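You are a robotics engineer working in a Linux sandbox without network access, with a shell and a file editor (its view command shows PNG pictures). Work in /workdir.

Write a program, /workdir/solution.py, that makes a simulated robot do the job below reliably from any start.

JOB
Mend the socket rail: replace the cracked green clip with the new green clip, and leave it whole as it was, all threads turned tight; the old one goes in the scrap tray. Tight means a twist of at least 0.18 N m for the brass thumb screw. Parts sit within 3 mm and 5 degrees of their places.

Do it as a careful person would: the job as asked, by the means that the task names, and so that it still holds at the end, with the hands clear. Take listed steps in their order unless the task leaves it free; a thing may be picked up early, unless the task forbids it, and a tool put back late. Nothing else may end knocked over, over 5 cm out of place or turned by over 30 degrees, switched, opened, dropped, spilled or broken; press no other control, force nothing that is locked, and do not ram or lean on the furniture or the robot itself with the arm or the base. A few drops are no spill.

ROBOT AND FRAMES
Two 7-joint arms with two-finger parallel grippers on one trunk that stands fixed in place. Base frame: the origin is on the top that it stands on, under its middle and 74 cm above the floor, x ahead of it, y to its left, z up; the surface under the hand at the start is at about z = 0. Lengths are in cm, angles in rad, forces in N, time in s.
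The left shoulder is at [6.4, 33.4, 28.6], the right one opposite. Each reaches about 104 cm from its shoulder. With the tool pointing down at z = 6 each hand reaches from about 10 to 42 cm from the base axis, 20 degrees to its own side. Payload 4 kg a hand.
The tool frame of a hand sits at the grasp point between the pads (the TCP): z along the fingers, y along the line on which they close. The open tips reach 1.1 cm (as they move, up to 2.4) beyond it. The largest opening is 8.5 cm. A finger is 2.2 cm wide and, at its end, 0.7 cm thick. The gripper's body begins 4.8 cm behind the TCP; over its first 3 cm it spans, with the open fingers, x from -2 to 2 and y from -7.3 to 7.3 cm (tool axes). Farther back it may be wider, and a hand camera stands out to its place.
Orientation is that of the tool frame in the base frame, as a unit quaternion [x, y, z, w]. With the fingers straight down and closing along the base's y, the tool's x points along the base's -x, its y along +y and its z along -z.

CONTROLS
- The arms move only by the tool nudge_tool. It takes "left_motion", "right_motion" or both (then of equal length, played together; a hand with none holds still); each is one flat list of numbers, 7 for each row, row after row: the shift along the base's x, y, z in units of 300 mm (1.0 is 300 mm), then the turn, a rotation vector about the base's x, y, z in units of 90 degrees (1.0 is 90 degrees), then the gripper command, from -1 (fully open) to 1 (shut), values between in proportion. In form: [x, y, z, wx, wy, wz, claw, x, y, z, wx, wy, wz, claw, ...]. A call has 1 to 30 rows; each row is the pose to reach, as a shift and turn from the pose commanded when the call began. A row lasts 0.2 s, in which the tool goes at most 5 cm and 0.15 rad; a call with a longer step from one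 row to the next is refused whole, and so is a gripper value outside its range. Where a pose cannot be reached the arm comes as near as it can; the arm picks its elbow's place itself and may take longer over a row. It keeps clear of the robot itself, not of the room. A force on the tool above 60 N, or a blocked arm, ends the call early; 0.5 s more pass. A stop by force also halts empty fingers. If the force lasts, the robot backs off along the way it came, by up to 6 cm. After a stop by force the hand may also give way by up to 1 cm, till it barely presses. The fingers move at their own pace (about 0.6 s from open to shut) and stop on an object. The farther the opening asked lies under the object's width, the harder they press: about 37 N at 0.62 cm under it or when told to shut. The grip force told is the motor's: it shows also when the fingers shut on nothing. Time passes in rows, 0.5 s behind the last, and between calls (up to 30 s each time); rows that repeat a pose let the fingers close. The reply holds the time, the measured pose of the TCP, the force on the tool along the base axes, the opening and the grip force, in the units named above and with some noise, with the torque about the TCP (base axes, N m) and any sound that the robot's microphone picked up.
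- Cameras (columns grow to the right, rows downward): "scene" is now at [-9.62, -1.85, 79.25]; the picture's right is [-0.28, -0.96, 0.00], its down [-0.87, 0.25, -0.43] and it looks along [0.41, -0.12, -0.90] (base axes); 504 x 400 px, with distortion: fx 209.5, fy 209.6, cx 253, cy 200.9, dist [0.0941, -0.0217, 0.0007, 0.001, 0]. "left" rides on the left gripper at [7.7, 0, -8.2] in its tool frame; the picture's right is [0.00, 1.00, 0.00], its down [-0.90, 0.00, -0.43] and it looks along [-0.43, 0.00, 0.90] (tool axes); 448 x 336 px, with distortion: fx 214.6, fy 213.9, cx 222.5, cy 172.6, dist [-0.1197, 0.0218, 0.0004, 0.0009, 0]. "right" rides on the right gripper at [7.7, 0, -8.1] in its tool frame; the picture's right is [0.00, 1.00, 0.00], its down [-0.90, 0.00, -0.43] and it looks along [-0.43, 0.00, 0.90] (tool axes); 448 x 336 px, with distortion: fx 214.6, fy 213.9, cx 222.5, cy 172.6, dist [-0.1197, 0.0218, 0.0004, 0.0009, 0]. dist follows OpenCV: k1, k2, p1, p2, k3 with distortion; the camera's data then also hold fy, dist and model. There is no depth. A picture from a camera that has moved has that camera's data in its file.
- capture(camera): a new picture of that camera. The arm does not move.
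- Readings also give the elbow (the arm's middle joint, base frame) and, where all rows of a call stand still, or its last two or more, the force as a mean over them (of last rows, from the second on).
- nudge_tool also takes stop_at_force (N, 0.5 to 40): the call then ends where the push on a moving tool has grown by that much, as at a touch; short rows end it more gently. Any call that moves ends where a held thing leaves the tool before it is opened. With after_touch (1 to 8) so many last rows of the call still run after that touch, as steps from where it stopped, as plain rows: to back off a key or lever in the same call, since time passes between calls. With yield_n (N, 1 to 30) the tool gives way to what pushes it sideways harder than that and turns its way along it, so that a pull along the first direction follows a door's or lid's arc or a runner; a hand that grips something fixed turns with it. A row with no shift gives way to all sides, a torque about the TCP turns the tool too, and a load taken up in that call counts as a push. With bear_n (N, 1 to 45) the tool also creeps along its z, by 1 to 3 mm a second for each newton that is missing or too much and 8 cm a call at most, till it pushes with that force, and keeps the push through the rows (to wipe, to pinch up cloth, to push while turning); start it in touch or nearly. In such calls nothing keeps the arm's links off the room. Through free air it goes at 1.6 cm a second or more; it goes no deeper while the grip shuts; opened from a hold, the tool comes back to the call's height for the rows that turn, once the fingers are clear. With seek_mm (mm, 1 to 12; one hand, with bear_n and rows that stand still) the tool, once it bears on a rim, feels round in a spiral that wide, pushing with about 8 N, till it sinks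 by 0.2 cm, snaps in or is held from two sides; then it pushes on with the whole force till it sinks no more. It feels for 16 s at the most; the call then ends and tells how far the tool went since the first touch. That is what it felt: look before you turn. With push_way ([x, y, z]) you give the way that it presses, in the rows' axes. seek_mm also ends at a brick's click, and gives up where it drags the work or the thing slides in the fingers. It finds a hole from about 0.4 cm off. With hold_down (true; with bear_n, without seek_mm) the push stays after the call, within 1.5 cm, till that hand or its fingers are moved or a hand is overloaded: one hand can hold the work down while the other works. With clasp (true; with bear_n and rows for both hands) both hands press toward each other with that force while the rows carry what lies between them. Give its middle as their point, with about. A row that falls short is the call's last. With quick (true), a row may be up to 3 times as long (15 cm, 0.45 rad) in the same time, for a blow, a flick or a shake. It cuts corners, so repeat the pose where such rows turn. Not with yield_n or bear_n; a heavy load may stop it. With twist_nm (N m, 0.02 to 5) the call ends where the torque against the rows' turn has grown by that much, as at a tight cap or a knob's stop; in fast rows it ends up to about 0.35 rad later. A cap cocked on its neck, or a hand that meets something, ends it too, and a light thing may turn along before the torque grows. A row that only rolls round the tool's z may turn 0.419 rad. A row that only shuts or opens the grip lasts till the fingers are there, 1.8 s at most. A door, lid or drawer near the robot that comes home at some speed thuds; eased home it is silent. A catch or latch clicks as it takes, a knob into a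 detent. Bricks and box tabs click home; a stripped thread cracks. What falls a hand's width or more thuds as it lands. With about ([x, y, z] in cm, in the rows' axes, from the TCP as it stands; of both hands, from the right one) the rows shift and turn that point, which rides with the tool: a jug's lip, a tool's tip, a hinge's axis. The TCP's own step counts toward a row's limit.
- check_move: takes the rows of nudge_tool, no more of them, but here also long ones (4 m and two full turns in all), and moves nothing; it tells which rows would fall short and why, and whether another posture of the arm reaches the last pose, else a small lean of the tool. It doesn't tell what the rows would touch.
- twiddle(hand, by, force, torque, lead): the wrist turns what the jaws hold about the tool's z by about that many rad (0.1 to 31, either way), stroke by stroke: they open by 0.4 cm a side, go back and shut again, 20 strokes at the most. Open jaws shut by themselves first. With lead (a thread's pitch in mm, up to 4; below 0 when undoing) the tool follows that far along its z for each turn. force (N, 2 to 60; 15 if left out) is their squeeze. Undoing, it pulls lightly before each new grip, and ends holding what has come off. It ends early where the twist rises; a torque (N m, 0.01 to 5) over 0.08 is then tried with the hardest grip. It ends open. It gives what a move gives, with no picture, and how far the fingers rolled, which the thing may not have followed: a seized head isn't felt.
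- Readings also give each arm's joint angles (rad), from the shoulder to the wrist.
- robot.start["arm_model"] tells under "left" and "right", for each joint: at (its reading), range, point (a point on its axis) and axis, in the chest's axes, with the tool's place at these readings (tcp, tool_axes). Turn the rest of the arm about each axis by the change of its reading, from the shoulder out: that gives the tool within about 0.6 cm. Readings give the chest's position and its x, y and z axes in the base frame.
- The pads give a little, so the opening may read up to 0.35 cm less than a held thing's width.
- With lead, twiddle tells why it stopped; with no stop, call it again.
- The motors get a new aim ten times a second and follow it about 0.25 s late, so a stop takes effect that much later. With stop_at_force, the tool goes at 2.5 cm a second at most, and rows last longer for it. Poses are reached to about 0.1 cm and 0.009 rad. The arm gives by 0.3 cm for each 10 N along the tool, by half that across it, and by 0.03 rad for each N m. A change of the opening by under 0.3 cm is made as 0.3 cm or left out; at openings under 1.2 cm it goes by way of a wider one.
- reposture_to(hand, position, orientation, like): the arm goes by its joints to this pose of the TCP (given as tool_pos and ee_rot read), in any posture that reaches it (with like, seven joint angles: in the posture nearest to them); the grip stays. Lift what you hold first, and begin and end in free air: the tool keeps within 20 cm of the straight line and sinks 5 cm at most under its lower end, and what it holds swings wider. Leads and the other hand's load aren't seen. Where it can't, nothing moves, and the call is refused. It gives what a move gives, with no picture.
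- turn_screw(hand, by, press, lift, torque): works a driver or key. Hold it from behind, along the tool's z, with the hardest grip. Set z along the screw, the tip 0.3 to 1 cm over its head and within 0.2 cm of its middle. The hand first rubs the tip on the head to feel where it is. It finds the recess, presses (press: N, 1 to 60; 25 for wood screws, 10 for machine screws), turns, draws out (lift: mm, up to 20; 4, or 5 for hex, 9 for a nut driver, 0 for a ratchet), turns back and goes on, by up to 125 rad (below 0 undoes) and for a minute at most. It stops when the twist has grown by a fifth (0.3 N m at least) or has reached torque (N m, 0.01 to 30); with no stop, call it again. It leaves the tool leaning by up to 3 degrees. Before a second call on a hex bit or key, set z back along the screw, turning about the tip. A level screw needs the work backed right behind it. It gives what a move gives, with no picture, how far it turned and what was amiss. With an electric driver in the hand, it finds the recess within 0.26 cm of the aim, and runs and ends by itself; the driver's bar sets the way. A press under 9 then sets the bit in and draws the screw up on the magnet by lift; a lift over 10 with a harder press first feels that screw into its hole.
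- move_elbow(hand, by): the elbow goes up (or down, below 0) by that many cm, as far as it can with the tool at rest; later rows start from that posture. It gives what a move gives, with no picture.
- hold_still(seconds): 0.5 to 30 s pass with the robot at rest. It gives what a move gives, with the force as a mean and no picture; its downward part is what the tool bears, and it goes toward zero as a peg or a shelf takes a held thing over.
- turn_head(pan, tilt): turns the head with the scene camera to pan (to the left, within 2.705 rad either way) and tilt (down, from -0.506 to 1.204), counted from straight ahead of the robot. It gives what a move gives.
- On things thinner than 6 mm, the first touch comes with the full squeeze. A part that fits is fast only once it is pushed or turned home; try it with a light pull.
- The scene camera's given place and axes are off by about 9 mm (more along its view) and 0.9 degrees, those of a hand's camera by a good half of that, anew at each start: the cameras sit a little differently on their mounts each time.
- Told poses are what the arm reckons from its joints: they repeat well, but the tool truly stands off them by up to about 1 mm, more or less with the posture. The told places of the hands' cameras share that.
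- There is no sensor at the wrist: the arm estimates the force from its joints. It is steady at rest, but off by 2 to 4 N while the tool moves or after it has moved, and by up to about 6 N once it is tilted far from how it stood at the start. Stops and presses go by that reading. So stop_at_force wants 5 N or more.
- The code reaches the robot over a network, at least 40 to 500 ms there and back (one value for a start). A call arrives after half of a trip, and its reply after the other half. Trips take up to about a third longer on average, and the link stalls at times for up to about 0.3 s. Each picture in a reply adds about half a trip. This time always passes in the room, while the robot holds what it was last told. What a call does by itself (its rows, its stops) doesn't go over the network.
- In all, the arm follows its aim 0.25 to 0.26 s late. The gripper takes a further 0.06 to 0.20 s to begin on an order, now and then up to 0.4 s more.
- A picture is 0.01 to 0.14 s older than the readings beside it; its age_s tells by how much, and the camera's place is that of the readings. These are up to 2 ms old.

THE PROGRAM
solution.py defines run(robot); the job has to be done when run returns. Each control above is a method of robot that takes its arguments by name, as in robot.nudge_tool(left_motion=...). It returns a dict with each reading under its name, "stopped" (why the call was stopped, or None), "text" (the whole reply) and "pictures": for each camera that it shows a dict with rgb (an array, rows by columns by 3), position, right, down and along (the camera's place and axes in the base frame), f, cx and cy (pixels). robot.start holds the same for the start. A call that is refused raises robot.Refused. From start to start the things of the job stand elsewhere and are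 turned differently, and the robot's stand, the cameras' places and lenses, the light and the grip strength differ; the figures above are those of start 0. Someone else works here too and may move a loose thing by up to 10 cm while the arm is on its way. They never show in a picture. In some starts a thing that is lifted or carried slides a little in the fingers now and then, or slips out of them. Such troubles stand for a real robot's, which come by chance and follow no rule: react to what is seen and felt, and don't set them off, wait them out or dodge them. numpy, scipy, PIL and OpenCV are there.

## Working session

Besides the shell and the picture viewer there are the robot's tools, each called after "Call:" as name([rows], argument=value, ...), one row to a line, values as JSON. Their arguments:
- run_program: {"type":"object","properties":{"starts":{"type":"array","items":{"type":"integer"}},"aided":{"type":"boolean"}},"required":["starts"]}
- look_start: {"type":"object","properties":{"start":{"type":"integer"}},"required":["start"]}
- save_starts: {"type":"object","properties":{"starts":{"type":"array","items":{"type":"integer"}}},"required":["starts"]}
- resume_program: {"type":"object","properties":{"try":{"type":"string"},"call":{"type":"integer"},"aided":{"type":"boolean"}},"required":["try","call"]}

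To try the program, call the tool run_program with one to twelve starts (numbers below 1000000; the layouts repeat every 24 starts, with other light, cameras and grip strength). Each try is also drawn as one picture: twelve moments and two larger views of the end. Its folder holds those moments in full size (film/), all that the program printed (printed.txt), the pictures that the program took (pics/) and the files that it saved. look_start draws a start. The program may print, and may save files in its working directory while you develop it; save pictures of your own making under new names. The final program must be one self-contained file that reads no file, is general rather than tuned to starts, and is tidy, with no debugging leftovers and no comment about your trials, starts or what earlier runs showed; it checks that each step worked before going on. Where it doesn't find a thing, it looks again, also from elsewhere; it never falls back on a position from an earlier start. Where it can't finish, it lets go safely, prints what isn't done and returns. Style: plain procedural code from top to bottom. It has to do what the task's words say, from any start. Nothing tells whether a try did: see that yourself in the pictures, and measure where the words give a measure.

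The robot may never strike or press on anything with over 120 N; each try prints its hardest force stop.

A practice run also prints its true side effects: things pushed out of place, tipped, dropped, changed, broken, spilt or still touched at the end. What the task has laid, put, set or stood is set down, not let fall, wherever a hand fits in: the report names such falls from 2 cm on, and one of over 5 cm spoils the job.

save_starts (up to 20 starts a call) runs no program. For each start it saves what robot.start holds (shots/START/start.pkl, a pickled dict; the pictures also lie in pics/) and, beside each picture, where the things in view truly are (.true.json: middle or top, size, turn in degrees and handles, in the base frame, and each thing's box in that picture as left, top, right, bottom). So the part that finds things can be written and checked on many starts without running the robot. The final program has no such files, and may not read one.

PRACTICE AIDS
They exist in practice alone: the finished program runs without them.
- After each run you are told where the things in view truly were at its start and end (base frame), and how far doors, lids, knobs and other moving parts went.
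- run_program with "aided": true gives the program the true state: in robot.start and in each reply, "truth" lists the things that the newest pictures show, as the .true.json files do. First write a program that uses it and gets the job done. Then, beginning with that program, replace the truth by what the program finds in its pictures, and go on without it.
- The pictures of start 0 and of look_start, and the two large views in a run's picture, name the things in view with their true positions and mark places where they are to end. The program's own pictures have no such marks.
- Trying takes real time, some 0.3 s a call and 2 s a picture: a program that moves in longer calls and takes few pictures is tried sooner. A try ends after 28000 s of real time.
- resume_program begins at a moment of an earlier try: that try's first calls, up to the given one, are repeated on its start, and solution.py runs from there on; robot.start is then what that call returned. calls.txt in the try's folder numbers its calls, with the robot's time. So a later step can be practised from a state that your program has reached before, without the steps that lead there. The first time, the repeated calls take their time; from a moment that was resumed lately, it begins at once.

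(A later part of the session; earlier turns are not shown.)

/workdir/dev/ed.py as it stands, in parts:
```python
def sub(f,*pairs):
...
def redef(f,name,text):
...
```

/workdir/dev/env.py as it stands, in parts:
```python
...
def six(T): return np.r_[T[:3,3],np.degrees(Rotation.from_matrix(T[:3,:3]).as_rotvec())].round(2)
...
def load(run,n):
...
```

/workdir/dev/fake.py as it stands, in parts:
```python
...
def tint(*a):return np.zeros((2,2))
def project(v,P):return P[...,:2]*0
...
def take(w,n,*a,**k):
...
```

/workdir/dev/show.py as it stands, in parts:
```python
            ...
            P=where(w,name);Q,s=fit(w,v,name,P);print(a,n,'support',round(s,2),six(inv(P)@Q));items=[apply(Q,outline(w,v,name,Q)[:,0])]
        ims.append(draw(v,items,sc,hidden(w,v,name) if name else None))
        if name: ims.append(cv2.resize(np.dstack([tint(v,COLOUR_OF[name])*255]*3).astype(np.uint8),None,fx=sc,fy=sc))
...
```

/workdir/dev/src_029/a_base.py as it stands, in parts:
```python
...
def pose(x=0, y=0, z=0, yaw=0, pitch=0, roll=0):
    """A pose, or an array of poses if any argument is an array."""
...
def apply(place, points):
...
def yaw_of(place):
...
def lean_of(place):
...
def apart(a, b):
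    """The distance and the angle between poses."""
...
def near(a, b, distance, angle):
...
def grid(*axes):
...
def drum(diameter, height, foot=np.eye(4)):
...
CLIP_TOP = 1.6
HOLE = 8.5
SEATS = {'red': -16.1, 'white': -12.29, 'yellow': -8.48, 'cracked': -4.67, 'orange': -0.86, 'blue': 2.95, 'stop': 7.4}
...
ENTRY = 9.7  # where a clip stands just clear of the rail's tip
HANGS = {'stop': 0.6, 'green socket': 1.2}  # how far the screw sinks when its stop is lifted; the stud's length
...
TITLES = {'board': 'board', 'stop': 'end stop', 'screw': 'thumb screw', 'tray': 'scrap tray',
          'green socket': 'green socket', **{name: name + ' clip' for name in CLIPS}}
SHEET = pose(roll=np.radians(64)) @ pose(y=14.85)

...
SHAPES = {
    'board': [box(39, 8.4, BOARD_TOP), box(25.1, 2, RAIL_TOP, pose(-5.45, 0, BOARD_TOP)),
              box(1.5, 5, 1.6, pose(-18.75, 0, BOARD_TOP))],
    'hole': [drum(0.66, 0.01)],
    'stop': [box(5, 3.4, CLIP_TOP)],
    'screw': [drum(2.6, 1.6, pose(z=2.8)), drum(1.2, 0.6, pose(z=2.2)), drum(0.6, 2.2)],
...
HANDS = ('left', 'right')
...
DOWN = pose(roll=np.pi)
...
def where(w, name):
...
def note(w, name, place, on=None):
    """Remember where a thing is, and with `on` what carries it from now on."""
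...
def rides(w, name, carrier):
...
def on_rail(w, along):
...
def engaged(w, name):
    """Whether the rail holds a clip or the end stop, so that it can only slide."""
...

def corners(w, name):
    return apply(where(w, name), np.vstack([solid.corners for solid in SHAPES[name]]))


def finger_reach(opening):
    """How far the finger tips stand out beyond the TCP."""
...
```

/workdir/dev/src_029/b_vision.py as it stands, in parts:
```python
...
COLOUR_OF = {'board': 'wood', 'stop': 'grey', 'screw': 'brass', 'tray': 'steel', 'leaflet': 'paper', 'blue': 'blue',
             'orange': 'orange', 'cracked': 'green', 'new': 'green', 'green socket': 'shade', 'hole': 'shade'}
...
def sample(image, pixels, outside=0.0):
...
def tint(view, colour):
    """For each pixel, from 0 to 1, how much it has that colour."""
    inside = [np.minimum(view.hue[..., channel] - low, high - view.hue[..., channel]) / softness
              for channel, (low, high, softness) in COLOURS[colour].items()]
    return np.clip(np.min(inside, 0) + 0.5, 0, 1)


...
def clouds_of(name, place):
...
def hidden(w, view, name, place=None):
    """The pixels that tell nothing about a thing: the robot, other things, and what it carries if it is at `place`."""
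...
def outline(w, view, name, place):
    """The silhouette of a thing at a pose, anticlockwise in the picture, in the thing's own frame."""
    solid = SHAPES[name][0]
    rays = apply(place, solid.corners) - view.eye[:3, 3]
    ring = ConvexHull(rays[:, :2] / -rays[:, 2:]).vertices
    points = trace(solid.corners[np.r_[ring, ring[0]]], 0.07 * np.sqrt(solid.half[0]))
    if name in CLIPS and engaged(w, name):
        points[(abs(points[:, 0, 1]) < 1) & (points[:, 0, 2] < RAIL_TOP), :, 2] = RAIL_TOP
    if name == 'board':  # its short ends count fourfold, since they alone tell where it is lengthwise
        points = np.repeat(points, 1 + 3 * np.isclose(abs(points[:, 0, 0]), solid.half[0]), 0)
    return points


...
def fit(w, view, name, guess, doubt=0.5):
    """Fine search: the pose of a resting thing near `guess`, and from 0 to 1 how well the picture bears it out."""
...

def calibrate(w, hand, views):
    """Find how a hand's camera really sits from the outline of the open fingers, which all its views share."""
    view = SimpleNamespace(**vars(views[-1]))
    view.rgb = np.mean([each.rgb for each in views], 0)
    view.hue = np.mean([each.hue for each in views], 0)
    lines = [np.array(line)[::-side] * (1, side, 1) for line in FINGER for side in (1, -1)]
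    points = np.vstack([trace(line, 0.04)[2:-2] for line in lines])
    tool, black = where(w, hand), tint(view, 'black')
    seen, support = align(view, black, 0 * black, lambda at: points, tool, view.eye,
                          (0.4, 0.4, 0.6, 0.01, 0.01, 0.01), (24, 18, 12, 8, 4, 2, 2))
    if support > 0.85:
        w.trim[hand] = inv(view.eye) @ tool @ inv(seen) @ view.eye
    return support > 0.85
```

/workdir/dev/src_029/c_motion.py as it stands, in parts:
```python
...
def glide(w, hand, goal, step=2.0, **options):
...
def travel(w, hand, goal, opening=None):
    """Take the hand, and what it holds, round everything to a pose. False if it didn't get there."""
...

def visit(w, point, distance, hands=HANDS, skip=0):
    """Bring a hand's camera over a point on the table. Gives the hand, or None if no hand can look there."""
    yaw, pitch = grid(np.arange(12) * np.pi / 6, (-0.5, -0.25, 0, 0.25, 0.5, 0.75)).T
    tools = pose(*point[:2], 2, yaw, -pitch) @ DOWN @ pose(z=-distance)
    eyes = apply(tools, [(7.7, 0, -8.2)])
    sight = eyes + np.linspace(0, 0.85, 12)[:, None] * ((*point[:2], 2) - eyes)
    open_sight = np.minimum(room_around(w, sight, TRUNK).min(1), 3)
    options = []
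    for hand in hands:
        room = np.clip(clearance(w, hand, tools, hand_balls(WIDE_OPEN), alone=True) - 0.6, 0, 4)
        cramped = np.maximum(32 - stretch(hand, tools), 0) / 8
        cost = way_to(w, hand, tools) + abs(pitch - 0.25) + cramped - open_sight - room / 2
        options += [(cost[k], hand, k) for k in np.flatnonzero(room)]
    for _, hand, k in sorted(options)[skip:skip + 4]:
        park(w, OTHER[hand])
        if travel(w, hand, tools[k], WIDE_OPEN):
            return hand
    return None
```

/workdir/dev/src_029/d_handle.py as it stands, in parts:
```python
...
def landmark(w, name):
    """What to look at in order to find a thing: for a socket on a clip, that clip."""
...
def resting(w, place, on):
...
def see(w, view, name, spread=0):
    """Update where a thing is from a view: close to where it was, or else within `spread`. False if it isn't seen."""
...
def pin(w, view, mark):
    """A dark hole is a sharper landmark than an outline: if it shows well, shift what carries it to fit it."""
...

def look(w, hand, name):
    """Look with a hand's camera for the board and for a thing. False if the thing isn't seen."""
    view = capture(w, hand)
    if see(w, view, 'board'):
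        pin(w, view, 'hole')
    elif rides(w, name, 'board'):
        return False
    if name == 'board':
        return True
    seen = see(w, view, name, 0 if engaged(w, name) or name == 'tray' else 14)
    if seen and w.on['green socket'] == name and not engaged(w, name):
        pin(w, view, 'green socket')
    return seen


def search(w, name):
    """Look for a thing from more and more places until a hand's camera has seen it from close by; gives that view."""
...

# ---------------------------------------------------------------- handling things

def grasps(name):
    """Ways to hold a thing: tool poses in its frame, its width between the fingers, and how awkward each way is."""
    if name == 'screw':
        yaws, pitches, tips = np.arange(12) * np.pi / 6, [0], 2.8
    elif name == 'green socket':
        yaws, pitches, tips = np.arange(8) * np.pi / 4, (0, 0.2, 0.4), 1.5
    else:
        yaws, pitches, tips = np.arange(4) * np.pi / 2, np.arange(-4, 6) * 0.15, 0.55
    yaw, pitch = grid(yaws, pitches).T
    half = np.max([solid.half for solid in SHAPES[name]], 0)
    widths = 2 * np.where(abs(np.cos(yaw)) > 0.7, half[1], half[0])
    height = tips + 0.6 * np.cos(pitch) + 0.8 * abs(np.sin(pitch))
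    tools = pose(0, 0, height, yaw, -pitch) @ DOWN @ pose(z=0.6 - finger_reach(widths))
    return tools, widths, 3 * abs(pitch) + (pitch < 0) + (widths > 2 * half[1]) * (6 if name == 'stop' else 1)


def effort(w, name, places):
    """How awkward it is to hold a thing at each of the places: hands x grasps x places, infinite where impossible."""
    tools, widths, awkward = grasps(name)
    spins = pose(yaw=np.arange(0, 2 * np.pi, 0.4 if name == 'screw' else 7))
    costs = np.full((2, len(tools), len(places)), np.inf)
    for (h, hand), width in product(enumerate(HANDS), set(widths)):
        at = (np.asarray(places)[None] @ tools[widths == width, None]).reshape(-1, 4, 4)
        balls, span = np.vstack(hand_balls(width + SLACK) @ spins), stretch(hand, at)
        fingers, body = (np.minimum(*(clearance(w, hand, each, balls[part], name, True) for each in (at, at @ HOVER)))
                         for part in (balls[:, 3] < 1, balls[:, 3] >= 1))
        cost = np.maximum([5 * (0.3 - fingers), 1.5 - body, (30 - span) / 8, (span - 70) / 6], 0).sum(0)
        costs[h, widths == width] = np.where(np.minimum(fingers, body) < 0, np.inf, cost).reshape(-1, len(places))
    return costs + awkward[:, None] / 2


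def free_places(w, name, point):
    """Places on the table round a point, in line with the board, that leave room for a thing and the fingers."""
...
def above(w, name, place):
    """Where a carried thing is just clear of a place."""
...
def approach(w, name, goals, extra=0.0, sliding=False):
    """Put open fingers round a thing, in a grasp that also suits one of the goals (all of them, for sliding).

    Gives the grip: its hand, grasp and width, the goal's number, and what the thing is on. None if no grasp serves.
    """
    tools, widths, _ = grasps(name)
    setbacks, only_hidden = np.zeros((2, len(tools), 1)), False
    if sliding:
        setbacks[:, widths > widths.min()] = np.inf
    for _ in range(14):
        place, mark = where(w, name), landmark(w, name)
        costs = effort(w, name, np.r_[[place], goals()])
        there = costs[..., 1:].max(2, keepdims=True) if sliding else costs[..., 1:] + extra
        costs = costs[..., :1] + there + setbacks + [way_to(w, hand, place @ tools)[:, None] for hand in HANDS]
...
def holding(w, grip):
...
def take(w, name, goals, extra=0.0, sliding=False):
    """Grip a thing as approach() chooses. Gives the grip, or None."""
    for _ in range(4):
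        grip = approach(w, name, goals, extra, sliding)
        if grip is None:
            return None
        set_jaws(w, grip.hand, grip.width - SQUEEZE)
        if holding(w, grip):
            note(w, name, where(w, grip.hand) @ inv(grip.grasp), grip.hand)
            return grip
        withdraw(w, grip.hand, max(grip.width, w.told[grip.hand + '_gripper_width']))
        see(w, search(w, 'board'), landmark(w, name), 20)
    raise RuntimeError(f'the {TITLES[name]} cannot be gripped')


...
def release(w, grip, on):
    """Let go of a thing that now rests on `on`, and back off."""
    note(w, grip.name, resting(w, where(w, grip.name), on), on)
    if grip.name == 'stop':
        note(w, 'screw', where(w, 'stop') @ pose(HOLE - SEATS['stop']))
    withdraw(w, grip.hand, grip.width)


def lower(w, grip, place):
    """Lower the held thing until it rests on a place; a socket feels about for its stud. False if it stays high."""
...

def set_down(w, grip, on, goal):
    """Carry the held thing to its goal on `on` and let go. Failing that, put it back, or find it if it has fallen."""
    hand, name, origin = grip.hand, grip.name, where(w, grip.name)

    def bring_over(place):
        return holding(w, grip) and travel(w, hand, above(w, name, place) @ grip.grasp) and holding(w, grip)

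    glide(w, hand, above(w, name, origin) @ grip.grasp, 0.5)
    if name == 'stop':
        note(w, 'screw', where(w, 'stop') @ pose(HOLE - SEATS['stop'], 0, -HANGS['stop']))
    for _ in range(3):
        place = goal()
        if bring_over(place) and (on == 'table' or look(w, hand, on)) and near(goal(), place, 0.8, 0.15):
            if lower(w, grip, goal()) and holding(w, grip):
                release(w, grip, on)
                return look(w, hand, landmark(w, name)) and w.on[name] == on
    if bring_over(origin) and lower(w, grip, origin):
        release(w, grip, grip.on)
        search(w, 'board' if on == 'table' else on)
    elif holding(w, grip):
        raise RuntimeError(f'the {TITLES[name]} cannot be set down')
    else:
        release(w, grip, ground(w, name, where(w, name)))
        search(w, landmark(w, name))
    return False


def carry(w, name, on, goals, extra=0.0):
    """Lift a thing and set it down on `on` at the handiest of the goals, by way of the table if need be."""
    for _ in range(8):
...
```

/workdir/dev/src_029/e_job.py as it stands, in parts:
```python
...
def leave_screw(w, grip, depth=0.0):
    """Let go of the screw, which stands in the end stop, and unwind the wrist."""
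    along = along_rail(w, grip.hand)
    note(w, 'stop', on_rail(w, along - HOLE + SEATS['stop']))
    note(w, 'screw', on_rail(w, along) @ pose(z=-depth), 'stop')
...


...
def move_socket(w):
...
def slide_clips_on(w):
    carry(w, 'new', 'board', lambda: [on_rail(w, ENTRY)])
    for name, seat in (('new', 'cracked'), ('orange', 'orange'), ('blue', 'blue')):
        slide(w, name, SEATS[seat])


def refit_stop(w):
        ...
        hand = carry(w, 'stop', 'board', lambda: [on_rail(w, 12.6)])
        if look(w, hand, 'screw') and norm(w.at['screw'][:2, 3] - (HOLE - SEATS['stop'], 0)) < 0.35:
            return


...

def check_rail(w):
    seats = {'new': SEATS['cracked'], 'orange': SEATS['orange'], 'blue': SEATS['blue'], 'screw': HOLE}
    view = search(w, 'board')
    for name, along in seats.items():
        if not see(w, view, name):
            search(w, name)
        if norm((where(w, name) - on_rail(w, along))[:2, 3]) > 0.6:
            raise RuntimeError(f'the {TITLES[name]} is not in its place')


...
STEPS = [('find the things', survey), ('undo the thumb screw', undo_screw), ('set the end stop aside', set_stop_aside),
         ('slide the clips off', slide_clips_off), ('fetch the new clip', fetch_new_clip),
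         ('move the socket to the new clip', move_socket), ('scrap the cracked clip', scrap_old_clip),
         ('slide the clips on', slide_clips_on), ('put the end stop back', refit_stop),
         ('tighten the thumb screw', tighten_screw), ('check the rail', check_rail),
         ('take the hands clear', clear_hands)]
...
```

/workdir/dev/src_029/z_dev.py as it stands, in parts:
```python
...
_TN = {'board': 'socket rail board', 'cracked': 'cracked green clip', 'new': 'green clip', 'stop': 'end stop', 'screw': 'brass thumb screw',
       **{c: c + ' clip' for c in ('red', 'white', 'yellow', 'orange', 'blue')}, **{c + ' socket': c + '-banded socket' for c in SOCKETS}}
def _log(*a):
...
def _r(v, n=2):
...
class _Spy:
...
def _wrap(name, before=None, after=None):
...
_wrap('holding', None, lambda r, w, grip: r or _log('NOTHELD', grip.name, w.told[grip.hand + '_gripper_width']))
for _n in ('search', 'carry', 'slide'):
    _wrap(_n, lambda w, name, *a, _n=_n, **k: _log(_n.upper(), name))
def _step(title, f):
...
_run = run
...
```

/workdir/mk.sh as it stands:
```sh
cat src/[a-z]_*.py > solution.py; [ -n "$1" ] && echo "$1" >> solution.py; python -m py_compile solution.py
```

View /workdir/pics/a.png

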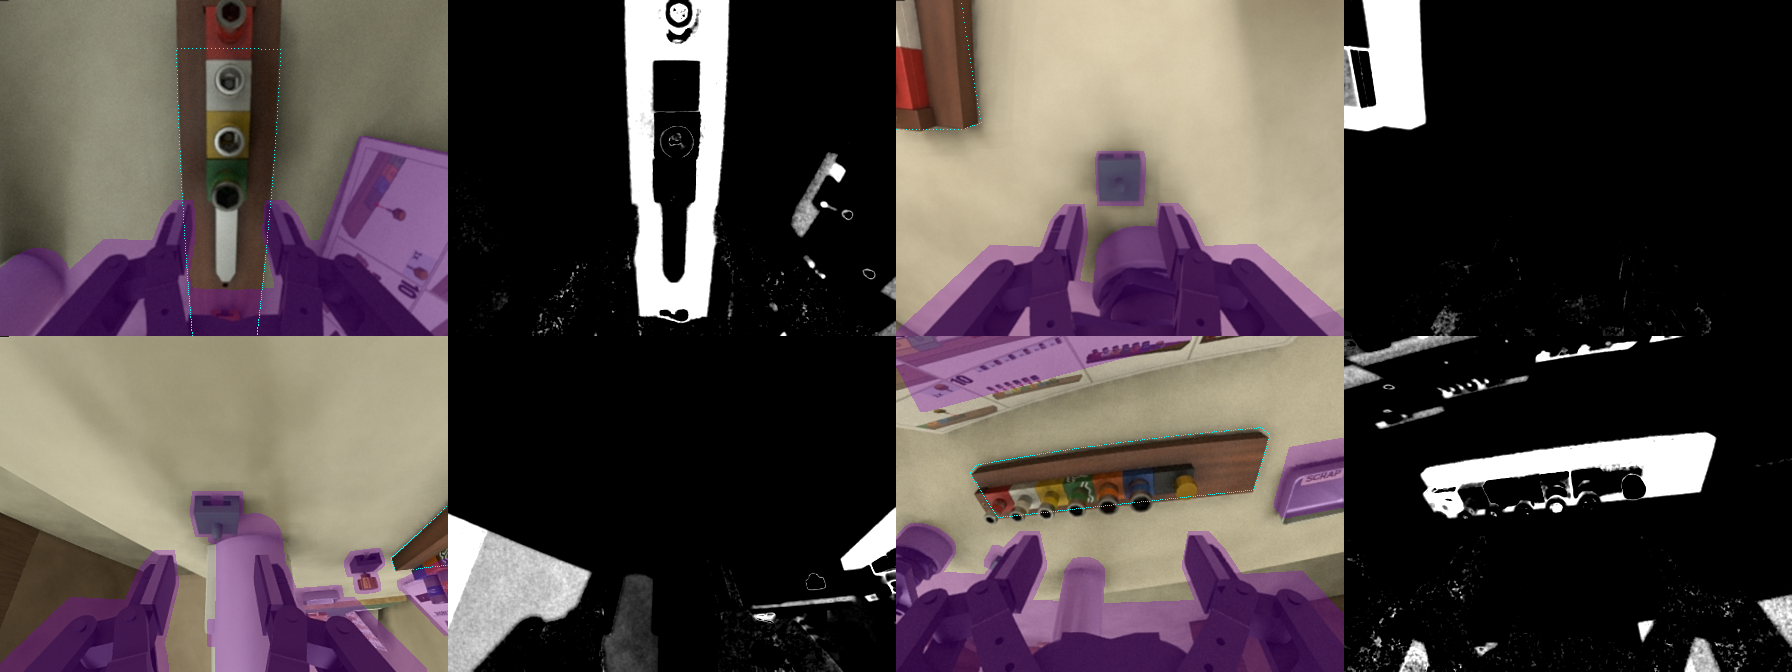

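```bash
cd /workdir; python - <<'E'
import sys; sys.path.insert(0,'dev')
from ed import *
sub('b','''    if name == 'board':
        ends = apply(guess, grid((-1, 1), np.linspace(-1, 1, 9), (0, 2)) * half)
        freedom[0] = np.sum(sample(blind, project(view, ends), 1) == 0) > 3
''','''    if name == 'board':  # it may shift lengthwise only if a short end is in view
        rim = outline(w, view, name, guess)[:, 0]
        ends = apply(guess, rim[np.isclose(abs(rim[:, 0]), half[0])] * (1.02, 1, 1))
        freedom[0] = np.sum(sample(blind, project(view, ends), 1) == 0) > 16
''')
redef('d','look','''
def look(w, hand, name):
    """Look with a hand's camera for a thing, and for the board if that is close by. False if the thing isn't seen."""
    view = capture(w, hand)
    if over(w, 'board', where(w, hand), 10) and see(w, view, 'board'):
        pin(w, view, 'hole')
    elif rides(w, name, 'board'):
        return False
    if name == 'board':
        return True
    seen = see(w, view, name, 0 if engaged(w, name) or name == 'tray' else 14)
    if seen and w.on['green socket'] == name and not engaged(w, name):
        pin(w, view, 'green socket')
    return seen
''')
redef('d','ground','''
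def over(w, name, place, margin=0):
    return name in w.on and all(abs(inv(where(w, name)) @ place)[:2, 3] < SHAPES[name][0].half[:2] + margin)


def ground(w, name, place):
    """What a loose part rests on at this place."""
    for clip in ('cracked', 'new') if name == 'green socket' else ():
        if norm((where(w, clip) - place)[:2, 3]) < 0.8:
            return clip
    return 'board' if over(w, 'board', place) else 'tray' if over(w, 'tray', place) else 'table'
''')
E
cat > dev/reg3.py <<'E'
# board regression over logged looks
exec(open('/workdir/dev/env.py').read())
import re
rng=np.random.default_rng(0);E=[]
for run in sorted(sum([glob.glob('/workdir/runs/'+p+'*') for p in sys.argv[1].split(',')],[])):
    go=False
    for l in open(run+'/log.txt'):
        go|='STEP undo' in l
        m=re.search(r'see v(\d+) ([lr]) board ',l)
        if not m or not go or ('368' in run and int(m[1])>43): continue
        w,v=load(run,m[1]);t=v.truth.get('socket rail board')
        if not t or not over(w,'board',where(w,v.camera),10): continue
        T=pose(*t['centre'][:2],0,np.radians(t['yaw']))
        if not near(where(w,'board'),T,.5,.03): continue
        note(w,'board',where(w,'board')@pose(*rng.normal(size=2)*.1))
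        capture=lambda w,h:v
        ok=look(w,v.camera,'board');e=six(inv(T)@where(w,'board'));E.append(abs(e[[0,1,5]]))
        if not ok or norm(e[:2])>.45: print(run[-12:],m[1],ok,e)
print(len(E),np.percentile(E,[50,90,99,100],axis=0).T.round(2))
E
export OMP_NUM_THREADS=1 OPENBLAS_NUM_THREADS=1; python dev/reg3.py 024,027 > /tmp/r0.txt 2>&1 & python dev/reg3.py 030 > /tmp/r1.txt 2>&1; wait; cat /tmp/r0.txt /tmp/r1.txt; sed -i 's/hidden(w,v,name) if name/hidden(w,v,name,where(w,name)) if name/' dev/show.py; python dev/show.py 030_372:12,72:screw
```

```text
024_start100 25 True [-0.46 -0.09  0.    0.    0.   -0.42]
024_start107 55 False [-0.15 -0.56  0.    0.    0.   -0.38]
024_start114 18 True [ 0.45 -0.09  0.    0.    0.    0.45]
024_start118 34 False [0.12 0.02 0.   0.   0.   0.26]
024_start119 30 True [ 0.6  -0.03  0.    0.    0.   -0.08]
027_start250 30 False [0.19 0.06 0.   0.   0.   0.22]
027_start260 27 False [-0.21  0.07  0.    0.    0.    0.47]
693 [[0.07 0.21 0.38 0.6 ]
 [0.06 0.14 0.24 0.56]
 [0.28 0.52 0.64 1.25]]
030_start363 32 True [ 0.51  0.23  0.    0.    0.   -0.15]
030_start373 21 True [0.48 0.02 0.   0.   0.   0.29]
030_start373 86 True [ 0.48 -0.02  0.    0.    0.    0.24]
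030_start376 40 False [ 0.14 -0.15  0.    0.    0.    0.23]
030_start380 27 False [-0.13  0.03  0.    0.    0.   -0.51]
408 [[0.07 0.16 0.37 0.51]
 [0.06 0.17 0.25 0.39]
 [0.23 0.51 0.68 0.79]]
030_372:12,72:screw 12 support 0.52 [-0.04 -0.04  0.    0.    0.    3.3 ]
030_372:12,72:screw 72 support 0.13 [ 0.01 -0.06  0.    0.    0.    0.62]
```

View /workdir/pics/a.png

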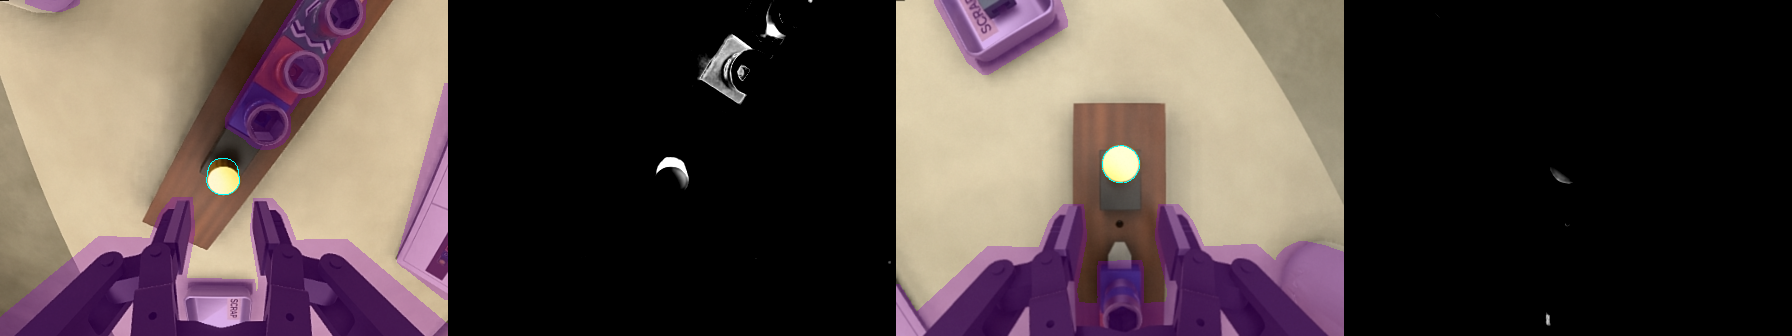

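```bash
cd /workdir; cat > dev/scr.py <<'E'
exec(open('/workdir/dev/env.py').read())
import re
for run in sorted(glob.glob('runs/024_*')+glob.glob('runs/030_*')+glob.glob('runs/027_*')):
    for l in open(run+'/log.txt'):
        m=re.search(r'see v(\d+) ([lr]) screw ',l)
        if not m: continue
        w,v=load('/workdir/'+run,m[1]);see(w,v,'board');P,s=fit(w,v,'screw',where(w,'screw'))
        px=project(v,apply(P,grid((-.7,0,.7),(-.7,0,.7),[4.4])))
        rgb=[np.median(sample(v.rgb[...,k],px)).round() for k in range(3)]
        t=v.truth.get('brass thumb screw')
        if s<.85 or rgb[0]>225: print(run[-12:],m[1],round(s,2),np.array(rgb),np.array([np.median(sample(v.hue[...,k],px)) for k in range(3)]).round(2),'table',np.percentile(v.rgb[...,0],75),'err',t and (P[:2,3]-t['centre'][:2]).round(2))
E
python dev/scr.py
```

```text
024_start100 66 0.82 [207. 163.  52.] [ 0.21  0.95 -0.46] table 207.0 err [-0.06  0.13]
024_start101 61 0.79 [255. 238. 126.] [-0.02  0.41  0.21] table 181.0 err [ 0.09 -0.07]
024_start101 62 0.88 [246. 195.  71.] [ 0.13  0.76 -0.03] table 179.0 err [ 0.08 -0.11]
024_start101 63 0.9 [233. 176.  54.] [ 0.19  0.92 -0.21] table 188.0 err [ 0.1 -0.1]
024_start102 67 0.81 [141. 107.  32.] [ 0.23  0.95 -0.7 ] table 179.0 err [-0.02 -0.09]
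024_start110 10 0.78 [241. 218. 116.] [-0.01  0.44  0.04] table 200.0 err [0.11 0.18]
024_start110 61 0.99 [228. 170.  52.] [ 0.18  0.9  -0.28] table 197.0 err [-0.02  0.06]
024_start110 62 0.94 [241. 179.  54.] [ 0.19  0.92 -0.31] table 214.0 err [-0.03  0.08]
024_start115 81 0.84 [89. 67. 17.] [ 0.25  1.06 -1.17] table 177.0 err [0.04 0.11]
024_start119 60 0.84 [65. 44.  6.] [ 0.29  1.31 -1.56] table 176.0 err [-0.07 -0.06]
024_start119 64 0.82 [144. 103.  31.] [ 0.24  0.95 -0.64] table 171.0 err [0.04 0.01]
027_start243 12 0.82 [163. 138.  49.] [ 0.2   0.88 -0.29] table 141.0 err [0.08 0.17]
027_start248 10 0.88 [233. 185.  63.] [ 0.17  0.85 -0.18] table 188.0 err [-0.01  0.12]
027_start252 10 0.94 [255. 254. 106.] [-0.05  0.61 -0.1 ] table 236.0 err [ 0.14 -0.18]
030_start361 60 0.8 [175. 128.  40.] [ 0.22  0.89 -0.59] table 204.0 err [-0.13 -0.07]
030_start362 60 0.82 [81. 61. 14.] [ 0.25  1.12 -1.46] table 216.0 err [ 0.14 -0.06]
030_start370 60 0.84 [93. 70. 16.] [ 0.25  1.09 -1.3 ] table 210.0 err [0.06 0.1 ]
030_start372 12 0.52 [254. 247. 183.] [-0.07  0.11  0.19] table 211.0 err [-0.15 -0.03]
030_start372 16 0.96 [227. 175.  75.] [ 0.15  0.63 -0.13] table 186.0 err [ 0.03 -0.02]
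030_start372 72 0.13 [255. 254. 206.] [-0.07  0.04  0.21] table 212.0 err [ 0.05 -0.09]
030_start372 78 1.0 [226. 173.  55.] [ 0.19  0.91 -0.43] table 225.0 err [ 0.06 -0.06]
030_start372 82 0.96 [236. 182.  74.] [ 0.16  0.65 -0.1 ] table 189.0 err [ 0.03 -0.03]
030_start373 10 0.84 [121.  90.  25.] [ 0.22  0.96 -0.64] table 145.0 err [ 0.13 -0.07]
030_start375 60 0.96 [250. 215.  96.] [0.09 0.61 0.1 ] table 173.0 err [0.02 0.08]
030_start375 61 0.92 [255. 231.  99.] [0.03 0.65 0.04] table 191.0 err [0.01 0.08]
030_start376 61 0.98 [254. 217.  85.] [ 0.11  0.7  -0.02] table 189.0 err [0.02 0.06]
030_start376 62 0.89 [254. 216.  78.] [ 0.11  0.78 -0.09] table 198.0 err [0.03 0.05]
```

```bash
cd /workdir; python - <<'E'
import sys; sys.path.insert(0,'dev')
from ed import *
sub('b','''    return np.clip(np.min(inside, 0) + 0.5, 0, 1)
''','''    glint = colour == 'brass' and view.rgb[..., 0] > 245
    return np.clip(np.min(inside, 0) + 0.5, glint, 1)
''',
'''def calibrate(w, hand, views):''','''def patches(solid, faces=(-1, 0, 1)):
    """Points spread evenly over a solid's bottom (-1), sides (0) and top (1), and their normals."""
    hull = ConvexHull(solid.corners)
    a, b, c = solid.corners[hull.simplices.T]
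    areas = norm(np.cross(b - a, c - a), axis=1) / 2 * np.isin(hull.equations[:, 2].round(), faces)
    run = np.arange(0.05, areas.sum(), 0.1)
    k = np.searchsorted(areas.cumsum(), run)
    out, across = np.sqrt((areas.cumsum()[k] - run) / areas[k]), np.arange(len(k)) * 0.618 % 1
    return a[k] + out[:, None] * (b[k] - a[k] + across[:, None] * (c[k] - b[k])), hull.equations[k, :3]


def markings(name):
    """The coloured surfaces by which a part is known however it lies: colour, points, normals."""
    if name == 'green socket':
        return [('green', *patches(drum(2.2, 1.2, pose(z=1.4)), [0])), ('shade', *patches(SHAPES[name][0], [1]))]
    head = [('brass', *patches(drum(2.6, 1.6, SCREW_IN_STOP @ pose(z=2.6))))] if name == 'stop' else []
    return [(COLOUR_OF[name], *patches(solid)) for solid in SHAPES[name]] + head


def lie_of(w, views, name):
    """The pose, turned any way at all, at which a part best covers its colours in several views, and how well."""
    marks, chance = markings(name), np.random.default_rng(0)
    shown = [1 - hidden(w, view, name) for view in views]
    layers = [(view, (tint(view, colour) - 0.55) * mask, points, normals)
              for colour, points, normals in marks for view, mask in zip(views, shown)]
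    middle = pose(*marks[0][1].mean(0))

    def cover(middles):
        places, total = middles @ inv(middle), 0
        for view, evidence, points, normals in layers:
            sight = (inv(middles) @ view.eye)[..., :3, 3]
            facing = np.maximum(sight @ normals.T, 0) / norm(sight, axis=-1, keepdims=True)
            total += np.sum(facing * sample(evidence, project(view, apply(places, points))), -1)
        return total

    steps = np.arange(-25, 25, 0.5)
    seeds = grid(steps, steps, np.arange(1, 6, 0.5)) + where(w, name)[:3, 3] * (1, 1, 0)
    votes = sum(sample(cv2.blur(evidence, (7, 7)), project(view, seeds)) for view, evidence, *_ in layers[:len(views)])
    guesses = pose(*seeds[np.argsort(-votes)[:100].repeat(30)].T, *chance.uniform(-np.pi, np.pi, (3, 3000)))
    guesses = guesses[np.argsort(-cover(guesses))[:40]]
    for scale in np.geomspace(0.5, 0.03, 30):
        tries = guesses[:, None] @ pose(*chance.normal(size=(6, 40, 12)) * scale * np.linspace(0, 1, 12))
        guesses = tries[np.arange(40), cover(tries).argmax(1)]
    scores = cover(guesses) / sum(len(points) for _, _, points, _ in layers)
    return guesses[scores.argmax()] @ inv(middle), scores.max()


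def calibrate(w, hand, views):''')
sub('a',"SHEET = pose(","SCREW_IN_STOP = pose(HOLE - SEATS['stop'])\nSHEET = pose(",
'''def corners(w, name):''','''def toppled(w, name):
    return lean_of(where(w, name)) > 0.25


def corners(w, name):''')
sub('c','''def visit(w, point, distance, hands=HANDS, skip=0):
    """Bring a hand's camera over a point on the table. Gives the hand, or None if no hand can look there."""''',
'''def visit(w, point, distance, hands=HANDS, skip=0, earlier=()):
    """Bring a hand's camera over a point on the table, far from the earlier views. Gives the hand, or None."""''',
'''    options = []
    for hand in hands:''','''    novelty = np.min([norm(eyes[:, 0] - view.eye[:3, 3], axis=1) for view in earlier], 0, initial=25) / 2
    options = []
    for hand in hands:''',"- open_sight - room / 2","- open_sight - novelty - room / 2")
sub('d','''    if name == 'board':
        return True
    seen''','''    if name == 'board' or toppled(w, name):
        return True
    seen''',
'''

# ---------------------------------------------------------------- handling things
''','''

def recover(w, name):
    """Find a part that has fallen, however it lies, from several sides; the socket may have come off its clip."""
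    for _ in range(4):
        last, views = where(w, name), []
        for _ in range(4):
            views.append(capture(w, visit(w, last[:2, 3], 12, earlier=views) or 'scene'))
        place, score = lie_of(w, views, name)
        if score > 0.015:
            on = ground(w, name, place)
            note(w, name, place, 'table')
            if not toppled(w, name):
                note(w, name, resting(w, place, on), on)
            if apart(place, last)[0] < 7:
                break
    else:
        raise RuntimeError(f'the {TITLES[name]} has fallen and is nowhere to be seen')
    if name == 'new' and w.on['green socket'] != 'cracked':
        note(w, 'green socket', where(w, name) @ pose(z=CLIP_TOP), name)
        if toppled(w, name) or max(fit(w, view, 'green socket', where(w, 'green socket'))[1] for view in views) < 0.75:
            note(w, 'green socket', where(w, 'green socket'), 'table')
            recover(w, 'green socket')


# ---------------------------------------------------------------- handling things
''',
'''def grasps(name):
    """Ways to hold a thing: tool poses in its frame, its width between the fingers, and how awkward each way is."""
    if name == 'screw':''','''def lying_grasps(w, name, half):
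    """Ways to hold a toppled part by its middle, with the fingers closing along one of its level axes."""
    place, tools, widths = where(w, name), [], []
    if name == 'green socket':
        place = place @ pose(yaw=np.arctan2(place[2, 1], place[2, 0]))
    x, y, z = apply(place, [(0, 0, half[2])])[0]
    pitch = np.arange(-5, 8) * 0.15
    height = np.maximum(z, 0.3 + 0.3 * np.cos(pitch) + 1.1 * abs(np.sin(pitch)))
    for axis, side in product(np.flatnonzero(abs(place[2, :3]) < max(0.3, abs(place[2, :3]).min() + 0.01)), (-1, 1)):
        yaw = np.arctan2(place[1, axis], place[0, axis]) + side * np.pi / 2
        tools.extend(pose(x, y, height, yaw, -pitch) @ DOWN @ pose(z=0.3 - finger_reach(2 * half[axis])))
        widths.extend([2 * half[axis]] * len(pitch))
    return inv(where(w, name)) @ tools, np.array(widths), np.resize(abs(pitch), len(tools))


def grasps(w, name):
    """Ways to hold a thing: tool poses in its frame, its width between the fingers, and how awkward each way is."""
    half = np.max([solid.half for solid in SHAPES[name]], 0)
    if toppled(w, name):
        return lying_grasps(w, name, half)
    if name == 'screw':''',
'''    half = np.max([solid.half for solid in SHAPES[name]], 0)
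    widths''','''    widths''',
"tools, widths, awkward = grasps(name)","tools, widths, awkward = grasps(w, name)",
"tools, widths, _ = grasps(name)","tools, widths, _ = grasps(w, name)",
"note(w, 'screw', where(w, 'stop') @ pose(HOLE - SEATS['stop']))","note(w, 'screw', where(w, 'stop') @ SCREW_IN_STOP)",
"pose(HOLE - SEATS['stop'], 0, -HANGS['stop']))","SCREW_IN_STOP @ pose(z=-HANGS['stop']))")
sub('e',"norm(w.at['screw'][:2, 3] - (HOLE - SEATS['stop'], 0))","norm((w.at['screw'] - SCREW_IN_STOP)[:2, 3])",
"on_rail(w, along - HOLE + SEATS['stop'])","on_rail(w, along) @ inv(SCREW_IN_STOP)")
redef('e','check_rail','''
def check_rail(w):
    """Look over the rail. A clip that its neighbours now hide counts as where it was seen when it went on."""
    view = search(w, 'board')
    for name, along in {'new': SEATS['cracked'], 'orange': SEATS['orange'], 'blue': SEATS['blue'], 'screw': HOLE}.items():
        see(w, view, name)
        if norm((where(w, name) - on_rail(w, along))[:2, 3]) > 0.7:
            raise RuntimeError(f'the {TITLES[name]} is not in its place')
''')
E
sed -n '/^def take/,/^def slide/p' src/d_handle.py | head -5
```

```text
def take(w, name, goals, extra=0.0, sliding=False):
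    """Grip a thing as approach() chooses. Gives the grip, or None."""
    for _ in range(4):
        grip = approach(w, name, goals, extra, sliding)
        if grip is None:
```

```bash
cd /workdir; python - <<'E'
import sys; sys.path.insert(0,'dev')
from ed import *
redef('d','lying_grasps','''
def lying_grasps(w, name, half):
    """Ways to hold a toppled part by its middle, from any side that is up; a socket also by its ends."""
    place, axes = where(w, name), (0, 1, 2) if name == 'green socket' else (0, 1)
    axis, side, pitch = grid(axes, (0, np.pi), np.arange(42) * 0.15).T
    across = pose(0, 0, half[2], yaw=(axis == 0) * np.pi / 2, roll=(axis == 2) * np.pi / 2)
    tools, widths = place @ across @ pose(yaw=side, pitch=pitch), 2 * half[axis.astype(int)]
    tilt, skew = lean_of(tools @ DOWN), abs(tools[:, 2, 1])
    tools[:, 2, 3] = np.maximum(tools[:, 2, 3], 0.3 + 0.3 * np.cos(tilt) + 1.1 * np.sin(tilt))
    tools = inv(place) @ tools @ pose(z=0.3 - finger_reach(widths))
    usable = (tilt < 1.1) & (skew < 0.45)
    return tools[usable], widths[usable], (tilt + 4 * skew)[usable]
''')
redef('d','recover','''
def recover(w, name):
    """Find a part that has fallen, however it lies, from several sides; the socket may have come off its clip."""
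    for _ in range(4):
        last, views = where(w, name), []
        for _ in range(4):
            views.append(capture(w, visit(w, last[:2, 3], 12, earlier=views) or 'scene'))
        place, score = lie_of(w, views, name)
        if name == 'green socket':
            place = place @ pose(yaw=np.arctan2(place[2, 1], place[2, 0]))
        if score > 0.015:
            note(w, name, place, ground(w, name, place))
            if not toppled(w, name):
                note(w, name, resting(w, place, w.on[name]))
            if apart(place, last)[0] < 7:
                break
    else:
        raise RuntimeError(f'the {TITLES[name]} has fallen and is nowhere to be seen')
    if name == 'new' and w.on['green socket'] != 'cracked':
        on_stud = where(w, name) @ pose(z=CLIP_TOP)
        elsewhere = where(w, 'green socket')
        note(w, 'green socket', on_stud, name)
        if toppled(w, name) or max(fit(w, view, 'green socket', on_stud)[1] for view in views) < 0.75:
            note(w, 'green socket', elsewhere, 'table')
            recover(w, 'green socket')
''')
sub('d',"if norm((where(w, clip) - place)[:2, 3]) < 0.8:","if norm((where(w, clip) - place)[:2, 3]) < 0.8 and lean_of(place) < 0.5:",
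'''        see(w, search(w, 'board'), landmark(w, name), 20)
''','''        if toppled(w, name):
            recover(w, name)
        else:
            see(w, search(w, 'board'), landmark(w, name), 20)
''')
redef('d','set_down','''
def set_down(w, grip, on, goal):
    """Carry the held thing to its goal on `on` and let go. Failing that, put it back, or find it if it has fallen."""
    hand, name, origin, righting = grip.hand, grip.name, where(w, grip.name), toppled(w, grip.name)

    def bring_over(place):
        return holding(w, grip) and travel(w, hand, above(w, name, place) @ grip.grasp) and holding(w, grip)

    glide(w, hand, above(w, name, origin) @ grip.grasp, 0.5)
    if name == 'stop':
        note(w, 'screw', where(w, 'stop') @ SCREW_IN_STOP @ pose(z=-HANGS['stop']))
    for _ in range(3):
        place = goal()
        if bring_over(place) and (on == 'table' or look(w, hand, on)) and near(goal(), place, 0.8, 0.15):
            if lower(w, grip, goal()) and holding(w, grip):
                release(w, grip, on)
                if righting or not look(w, hand, landmark(w, name)):
                    recover(w, name)
                return w.on[name] == on and not toppled(w, name)
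    if bring_over(origin) and lower(w, grip, origin):
        release(w, grip, grip.on)
        search(w, 'board' if on == 'table' else on)
    elif holding(w, grip):
        raise RuntimeError(f'the {TITLES[name]} cannot be set down')
    else:
        release(w, grip, ground(w, name, where(w, name)))
    recover(w, name)
    return False
''')
redef('d','carry','''
def stopovers(w, name, goals, extra):
    """Places on the table where a thing can be gripped anew, and their costs; a toppled one is turned up for them."""
    if not toppled(w, name):
        places, distance = free_places(w, name, (where(w, name) + goals[0])[:3, 3] / 2)
        onward = (effort(w, name, places) + (effort(w, name, goals) + extra).min(2, keepdims=True)).min((0, 1))
        return places, onward + distance / 20
    places, distance = free_places(w, name, goals[0][:3, 3])
    up = where(w, name)[2]
    k, lean, yaw = grid(range(0, len(places), 5), (0, 0.4, 0.8, np.pi / 2), np.arange(6) * np.pi / 3).T
    poses = places[k.astype(int)] @ pose(yaw=yaw, pitch=-lean) @ pose(yaw=-np.arctan2(up[1], up[0]))
    poses[:, 2, 3] -= np.hstack(clouds_of(name, poses))[..., 2].min(1)
    return poses, 8 * np.sqrt(lean) + distance[k.astype(int)] / 20


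def carry(w, name, on, goals, extra=0.0):
    """Lift a thing and set it down on `on` at the handiest of the goals, by way of the table if need be."""
    for _ in range(10):
        support, targets = on, goals
        grip = None if toppled(w, name) else take(w, name, goals, extra)
        if grip is None:
            places, costs = stopovers(w, name, goals(), extra)
            support, targets = 'table', lambda: places
            grip = take(w, name, targets, costs)
        if grip is None:
            break
        arrived = set_down(w, grip, support, lambda: targets()[grip.goal])
        if (arrived and targets is goals) or w.on[name] == on == 'tray':
            return grip.hand
    raise RuntimeError(f'the {TITLES[name]} cannot be brought to its place')
''')
sub('e','''    carry(w, 'new', 'board', lambda: [on_rail(w, ENTRY)])
''','''    carry(w, 'new', 'board', lambda: [on_rail(w, ENTRY)])
    if w.on['green socket'] != 'new':
        move_socket(w)
''')
sub('z',"for _n in ('search', 'carry', 'slide'):","""def _lie(r, w, views, name):
    P = r[0]; t = _T.get(_TN[name]); m = P[:3, 3] + P[:3, 2] * max(x.corners[:, 2].max() for x in SHAPES[name]) / 2
    _log('LIE v%d' % _N[0], name, 'score %.3f' % r[1], _r(m), 'lean %.0f yaw %.0f' % (np.degrees(lean_of(P)), np.degrees(yaw_of(P))), 'TRUE', t and (t['centre'], t['tilt'], t['yaw']))
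_wrap('lie_of', None, _lie)
for _n in ('search', 'carry', 'slide', 'recover'):""")
E
bash mk.sh "STEPS[8:]=[]"; grep -n "^ *18[0-3]" runs/030_start368/calls.txt | cut -c1-200
```

```text
180:180 519.5 s capture
181:181 521.1 s nudge_tool
182:182 523.8 s nudge_tool
183:183 525.6 s nudge_tool
```

Call:
resume_program(try="030_start368", call=172, aided=true)

```text
start 368: the program ran to its end; ended at 668 s after 81 calls; force stops 0; side effects: none; picture: runs/031_start368/film.png
truly, at the start (base frame, cm): socket rail board middle [30.0, 39.8, 1.9], turned -90.0 degrees; red clip middle [30.2, 55.9, 3.6], turned -90.0 degrees; red-banded socket middle [30.2, 55.9, 5.6], turned -90.0 degrees; white clip middle [30.1, 52.1, 3.6], turned -90.0 degrees; white-banded socket middle [30.1, 52.1, 5.6], turned -90.0 degrees; yellow clip middle [30.1, 48.3, 3.6], turned -90.0 degrees; yellow-banded socket middle [30.1, 48.3, 5.6], turned -90.0 degrees; green clip middle [5.9, 43.8, 1.4], turned -110.0 degrees; green-banded socket middle [30.1, 44.4, 5.6], turned -90.0 degrees; orange clip middle [30.0, 40.6, 3.6], turned -90.0 degrees; orange-banded socket middle [30.0, 40.6, 5.6], turned -90.0 degrees; blue clip middle [30.0, 36.8, 3.6], turned -90.0 degrees; blue-banded socket middle [30.0, 36.8, 5.6], turned -90.0 degrees; end stop middle [30.0, 32.4, 3.0], turned -90.0 degrees; brass thumb screw middle [29.9, 31.3, 3.8], turned -90.0 degrees; cracked green clip middle [30.1, 44.4, 3.6], turned -90.0 degrees
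truly, at the end (base frame, cm): socket rail board middle [30.1, 39.8, 1.9], turned -90.0 degrees; red clip middle [30.2, 55.9, 3.6], turned -90.0 degrees; red-banded socket middle [30.2, 55.9, 5.6], turned -90.0 degrees; white clip middle [30.1, 52.1, 3.6], turned -90.0 degrees; white-banded socket middle [30.1, 52.1, 5.6], turned -90.0 degrees; yellow clip middle [30.1, 48.3, 3.6], turned -90.0 degrees; yellow-banded socket middle [30.1, 48.3, 5.6], turned -90.0 degrees; green clip middle [30.1, 44.4, 3.6], turned -90.0 degrees; green-banded socket middle [30.1, 44.4, 5.6], turned -93.0 degrees; orange clip middle [30.1, 40.6, 3.6], turned -90.0 degrees; orange-banded socket middle [30.1, 40.6, 5.6], turned -89.0 degrees; blue clip middle [30.1, 36.8, 3.6], turned -90.0 degrees; blue-banded socket middle [30.1, 36.8, 5.6], turned -89.0 degrees; end stop middle [21.2, 21.8, 0.8], turned -91.0 degrees; brass thumb screw middle [21.2, 20.7, 2.2], turned 115.0 degrees; cracked green clip middle [14.9, -13.2, 1.8], turned 31.0 degrees
The socket rail is mended.
```

```bash
cd /workdir; grep -v '#' runs/031_start368/log.txt | cut -c1-150 | head -30; grep 'held thing' runs/031_start368/log.txt | cut -c1-200
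```

```text
 504.7 STEP slide the clips on call 0
 504.7 CARRY new
 512.0   see v1 r board ok [0.99] at [30.02, 39.7, 0.0] y-90.4 ERR [0.02, 0.0] dz 0.00 dyaw -0.4 tilt 0
 512.0   see v1 r new ok [1.0] at [3.04, -8.68, 0.0] y0.3 ERR [-0.02, 0.0] dz 0.00 dyaw -0.1 tilt 0
 517.3 approach new ('right', 180, 0)
 519.0   inhand v2
 523.5 SHORT [0.083, 0.006]
 523.5 NOTHELD new 2.51
 523.5 NOTHELD new 2.51
 523.5 NOTHELD new 2.51
 523.5 NOTHELD new 2.51
 527.2 RECOVER new
 539.5 NOROUTE right
 562.8 LIE v6 new score 0.036 [27.02, 32.74, 3.97] lean 6 yaw -89 TRUE ([27.1, 32.8, 3.6], 0, -90.0)
 580.4   see v7 r board ok [1.0] at [30.0, 39.73, 0.0] y-90.4 ERR [0.0, 0.03] dz 0.00 dyaw -0.4 tilt 0
 580.4   see v7 r new ok [0.91] at [7.0, -2.86, 2.2] y1.5 ERR [0.02, -0.06] dz 0.00 dyaw 1.1 tilt 0
 585.4 off [0.184, 0.006]
 585.4 approach new ('right', 180, 17)
 587.4 off [0.223, 0.007]
 587.4   inhand v8
 589.3 off [0.427, 0.0]
 591.9   inhand v9
 591.9   see v10 r board ok [0.89] at [30.09, 39.72, 0.0] y-90.3 ERR [-0.01, -0.08] dz 0.00 dyaw -0.3 tilt 0
 595.9 off [0.35, 0.003]
 599.8 off [0.32, 0.001]
 599.8   see v11 r board ok [1.0] at [30.07, 39.71, 0.0] y-90.2 ERR [-0.03, -0.09] dz 0.00 dyaw -0.2 tilt 0
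 599.8   see v11 r new ok [0.97] at [9.61, 0.0, 2.2] y0.9 ERR [-0.07, 0.0] dz 0.00 dyaw 0.7 tilt 0
 599.8 SLIDE new
 602.2   see v12 r board ok [1.0] at [30.08, 39.74, 0.0] y-90.2 ERR [-0.02, -0.06] dz 0.00 dyaw -0.2 tilt 0
 602.2   see v12 r new ok [0.99] at [9.63, 0.01, 2.2] y0.4 ERR [-0.05, 0.01] dz 0.00 dyaw 0.1 tilt 0
 523.5    #10 nudge r bring_over/travel [27.23, 32.45, 6.79] f [1.9, -1.8, 0.1] w 2.51 0.1 sw7 q7 0.38 STOP stopped in row 8 (right hand): the held thing left the tool; the commanded pose is now the m
```

```bash
cd /workdir; cat > dev/xfrom.py <<'E'
# practice only: start from the state saved with a picture
def run(robot):
    d = pickle.load(open('/workdir/runs/%s/v/%03d.pkl' % FROM, 'rb'))['w']; d.pop('told')
    STEPS[:] = [('load', lambda w: vars(w).update(d)), _step('go', GO)]
    try: _run(_Spy(robot))
    except Exception: print(traceback.format_exc()[-900:])
E
cat > /tmp/go1.py <<'E'
FROM=('030_start368',43)
def GO(w):
    release(w,SimpleNamespace(name='new',hand='right',width=3.4),'table');recover(w,'new')
    carry(w, 'new', 'board', lambda: [on_rail(w, ENTRY)])
    if w.on['green socket'] != 'new': move_socket(w)
E
bash mk.sh "$(cat dev/xfrom.py /tmp/go1.py)"
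```

```text
(no output)
```

Call:
resume_program(try="030_start368", call=182, aided=true)

```text
start 368: the program ran to its end; ended at 988 s after 226 calls; force stops 0; side effects: none; picture: runs/032_start368/film.png
truly, at the start (base frame, cm): socket rail board middle [30.0, 39.8, 1.9], turned -90.0 degrees; red clip middle [30.2, 55.9, 3.6], turned -90.0 degrees; red-banded socket middle [30.2, 55.9, 5.6], turned -90.0 degrees; white clip middle [30.1, 52.1, 3.6], turned -90.0 degrees; white-banded socket middle [30.1, 52.1, 5.6], turned -90.0 degrees; yellow clip middle [30.1, 48.3, 3.6], turned -90.0 degrees; yellow-banded socket middle [30.1, 48.3, 5.6], turned -90.0 degrees; green clip middle [5.9, 43.8, 1.4], turned -110.0 degrees; green-banded socket middle [30.1, 44.4, 5.6], turned -90.0 degrees; orange clip middle [30.0, 40.6, 3.6], turned -90.0 degrees; orange-banded socket middle [30.0, 40.6, 5.6], turned -90.0 degrees; blue clip middle [30.0, 36.8, 3.6], turned -90.0 degrees; blue-banded socket middle [30.0, 36.8, 5.6], turned -90.0 degrees; end stop middle [30.0, 32.4, 3.0], turned -90.0 degrees; brass thumb screw middle [29.9, 31.3, 3.8], turned -90.0 degrees; cracked green clip middle [30.1, 44.4, 3.6], turned -90.0 degrees
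truly, at the end (base frame, cm): socket rail board middle [30.0, 39.7, 1.9], turned -90.0 degrees; red-banded socket middle [30.2, 55.8, 5.6], turned -91.0 degrees; white clip middle [30.1, 52.0, 3.6], turned -90.0 degrees; white-banded socket middle [30.1, 52.0, 5.6], turned -91.0 degrees; yellow clip middle [30.1, 48.2, 3.6], turned -90.0 degrees; yellow-banded socket middle [30.1, 48.2, 5.6], turned -90.0 degrees; green clip middle [14.9, 34.0, 1.9], turned -94.0 degrees; green-banded socket middle [22.7, 34.1, 1.1], turned -84.0 degrees; orange clip middle [30.0, 25.5, 3.6], turned -91.0 degrees; orange-banded socket middle [30.0, 25.5, 5.6], turned -90.0 degrees; blue clip middle [29.9, 21.5, 3.6], turned -90.0 degrees; blue-banded socket middle [29.9, 21.5, 5.6], turned -90.0 degrees; end stop middle [21.2, 21.8, 0.8], turned -91.0 degrees; brass thumb screw middle [21.2, 20.7, 2.2], turned 115.0 degrees; cracked green clip middle [14.9, -13.2, 1.8], turned 31.0 degrees; scrap tray top [15.5, -13.0, 0.4], turned -90.0 degrees
Stopped because the fingers do not get round the new clip. Not done: go
```

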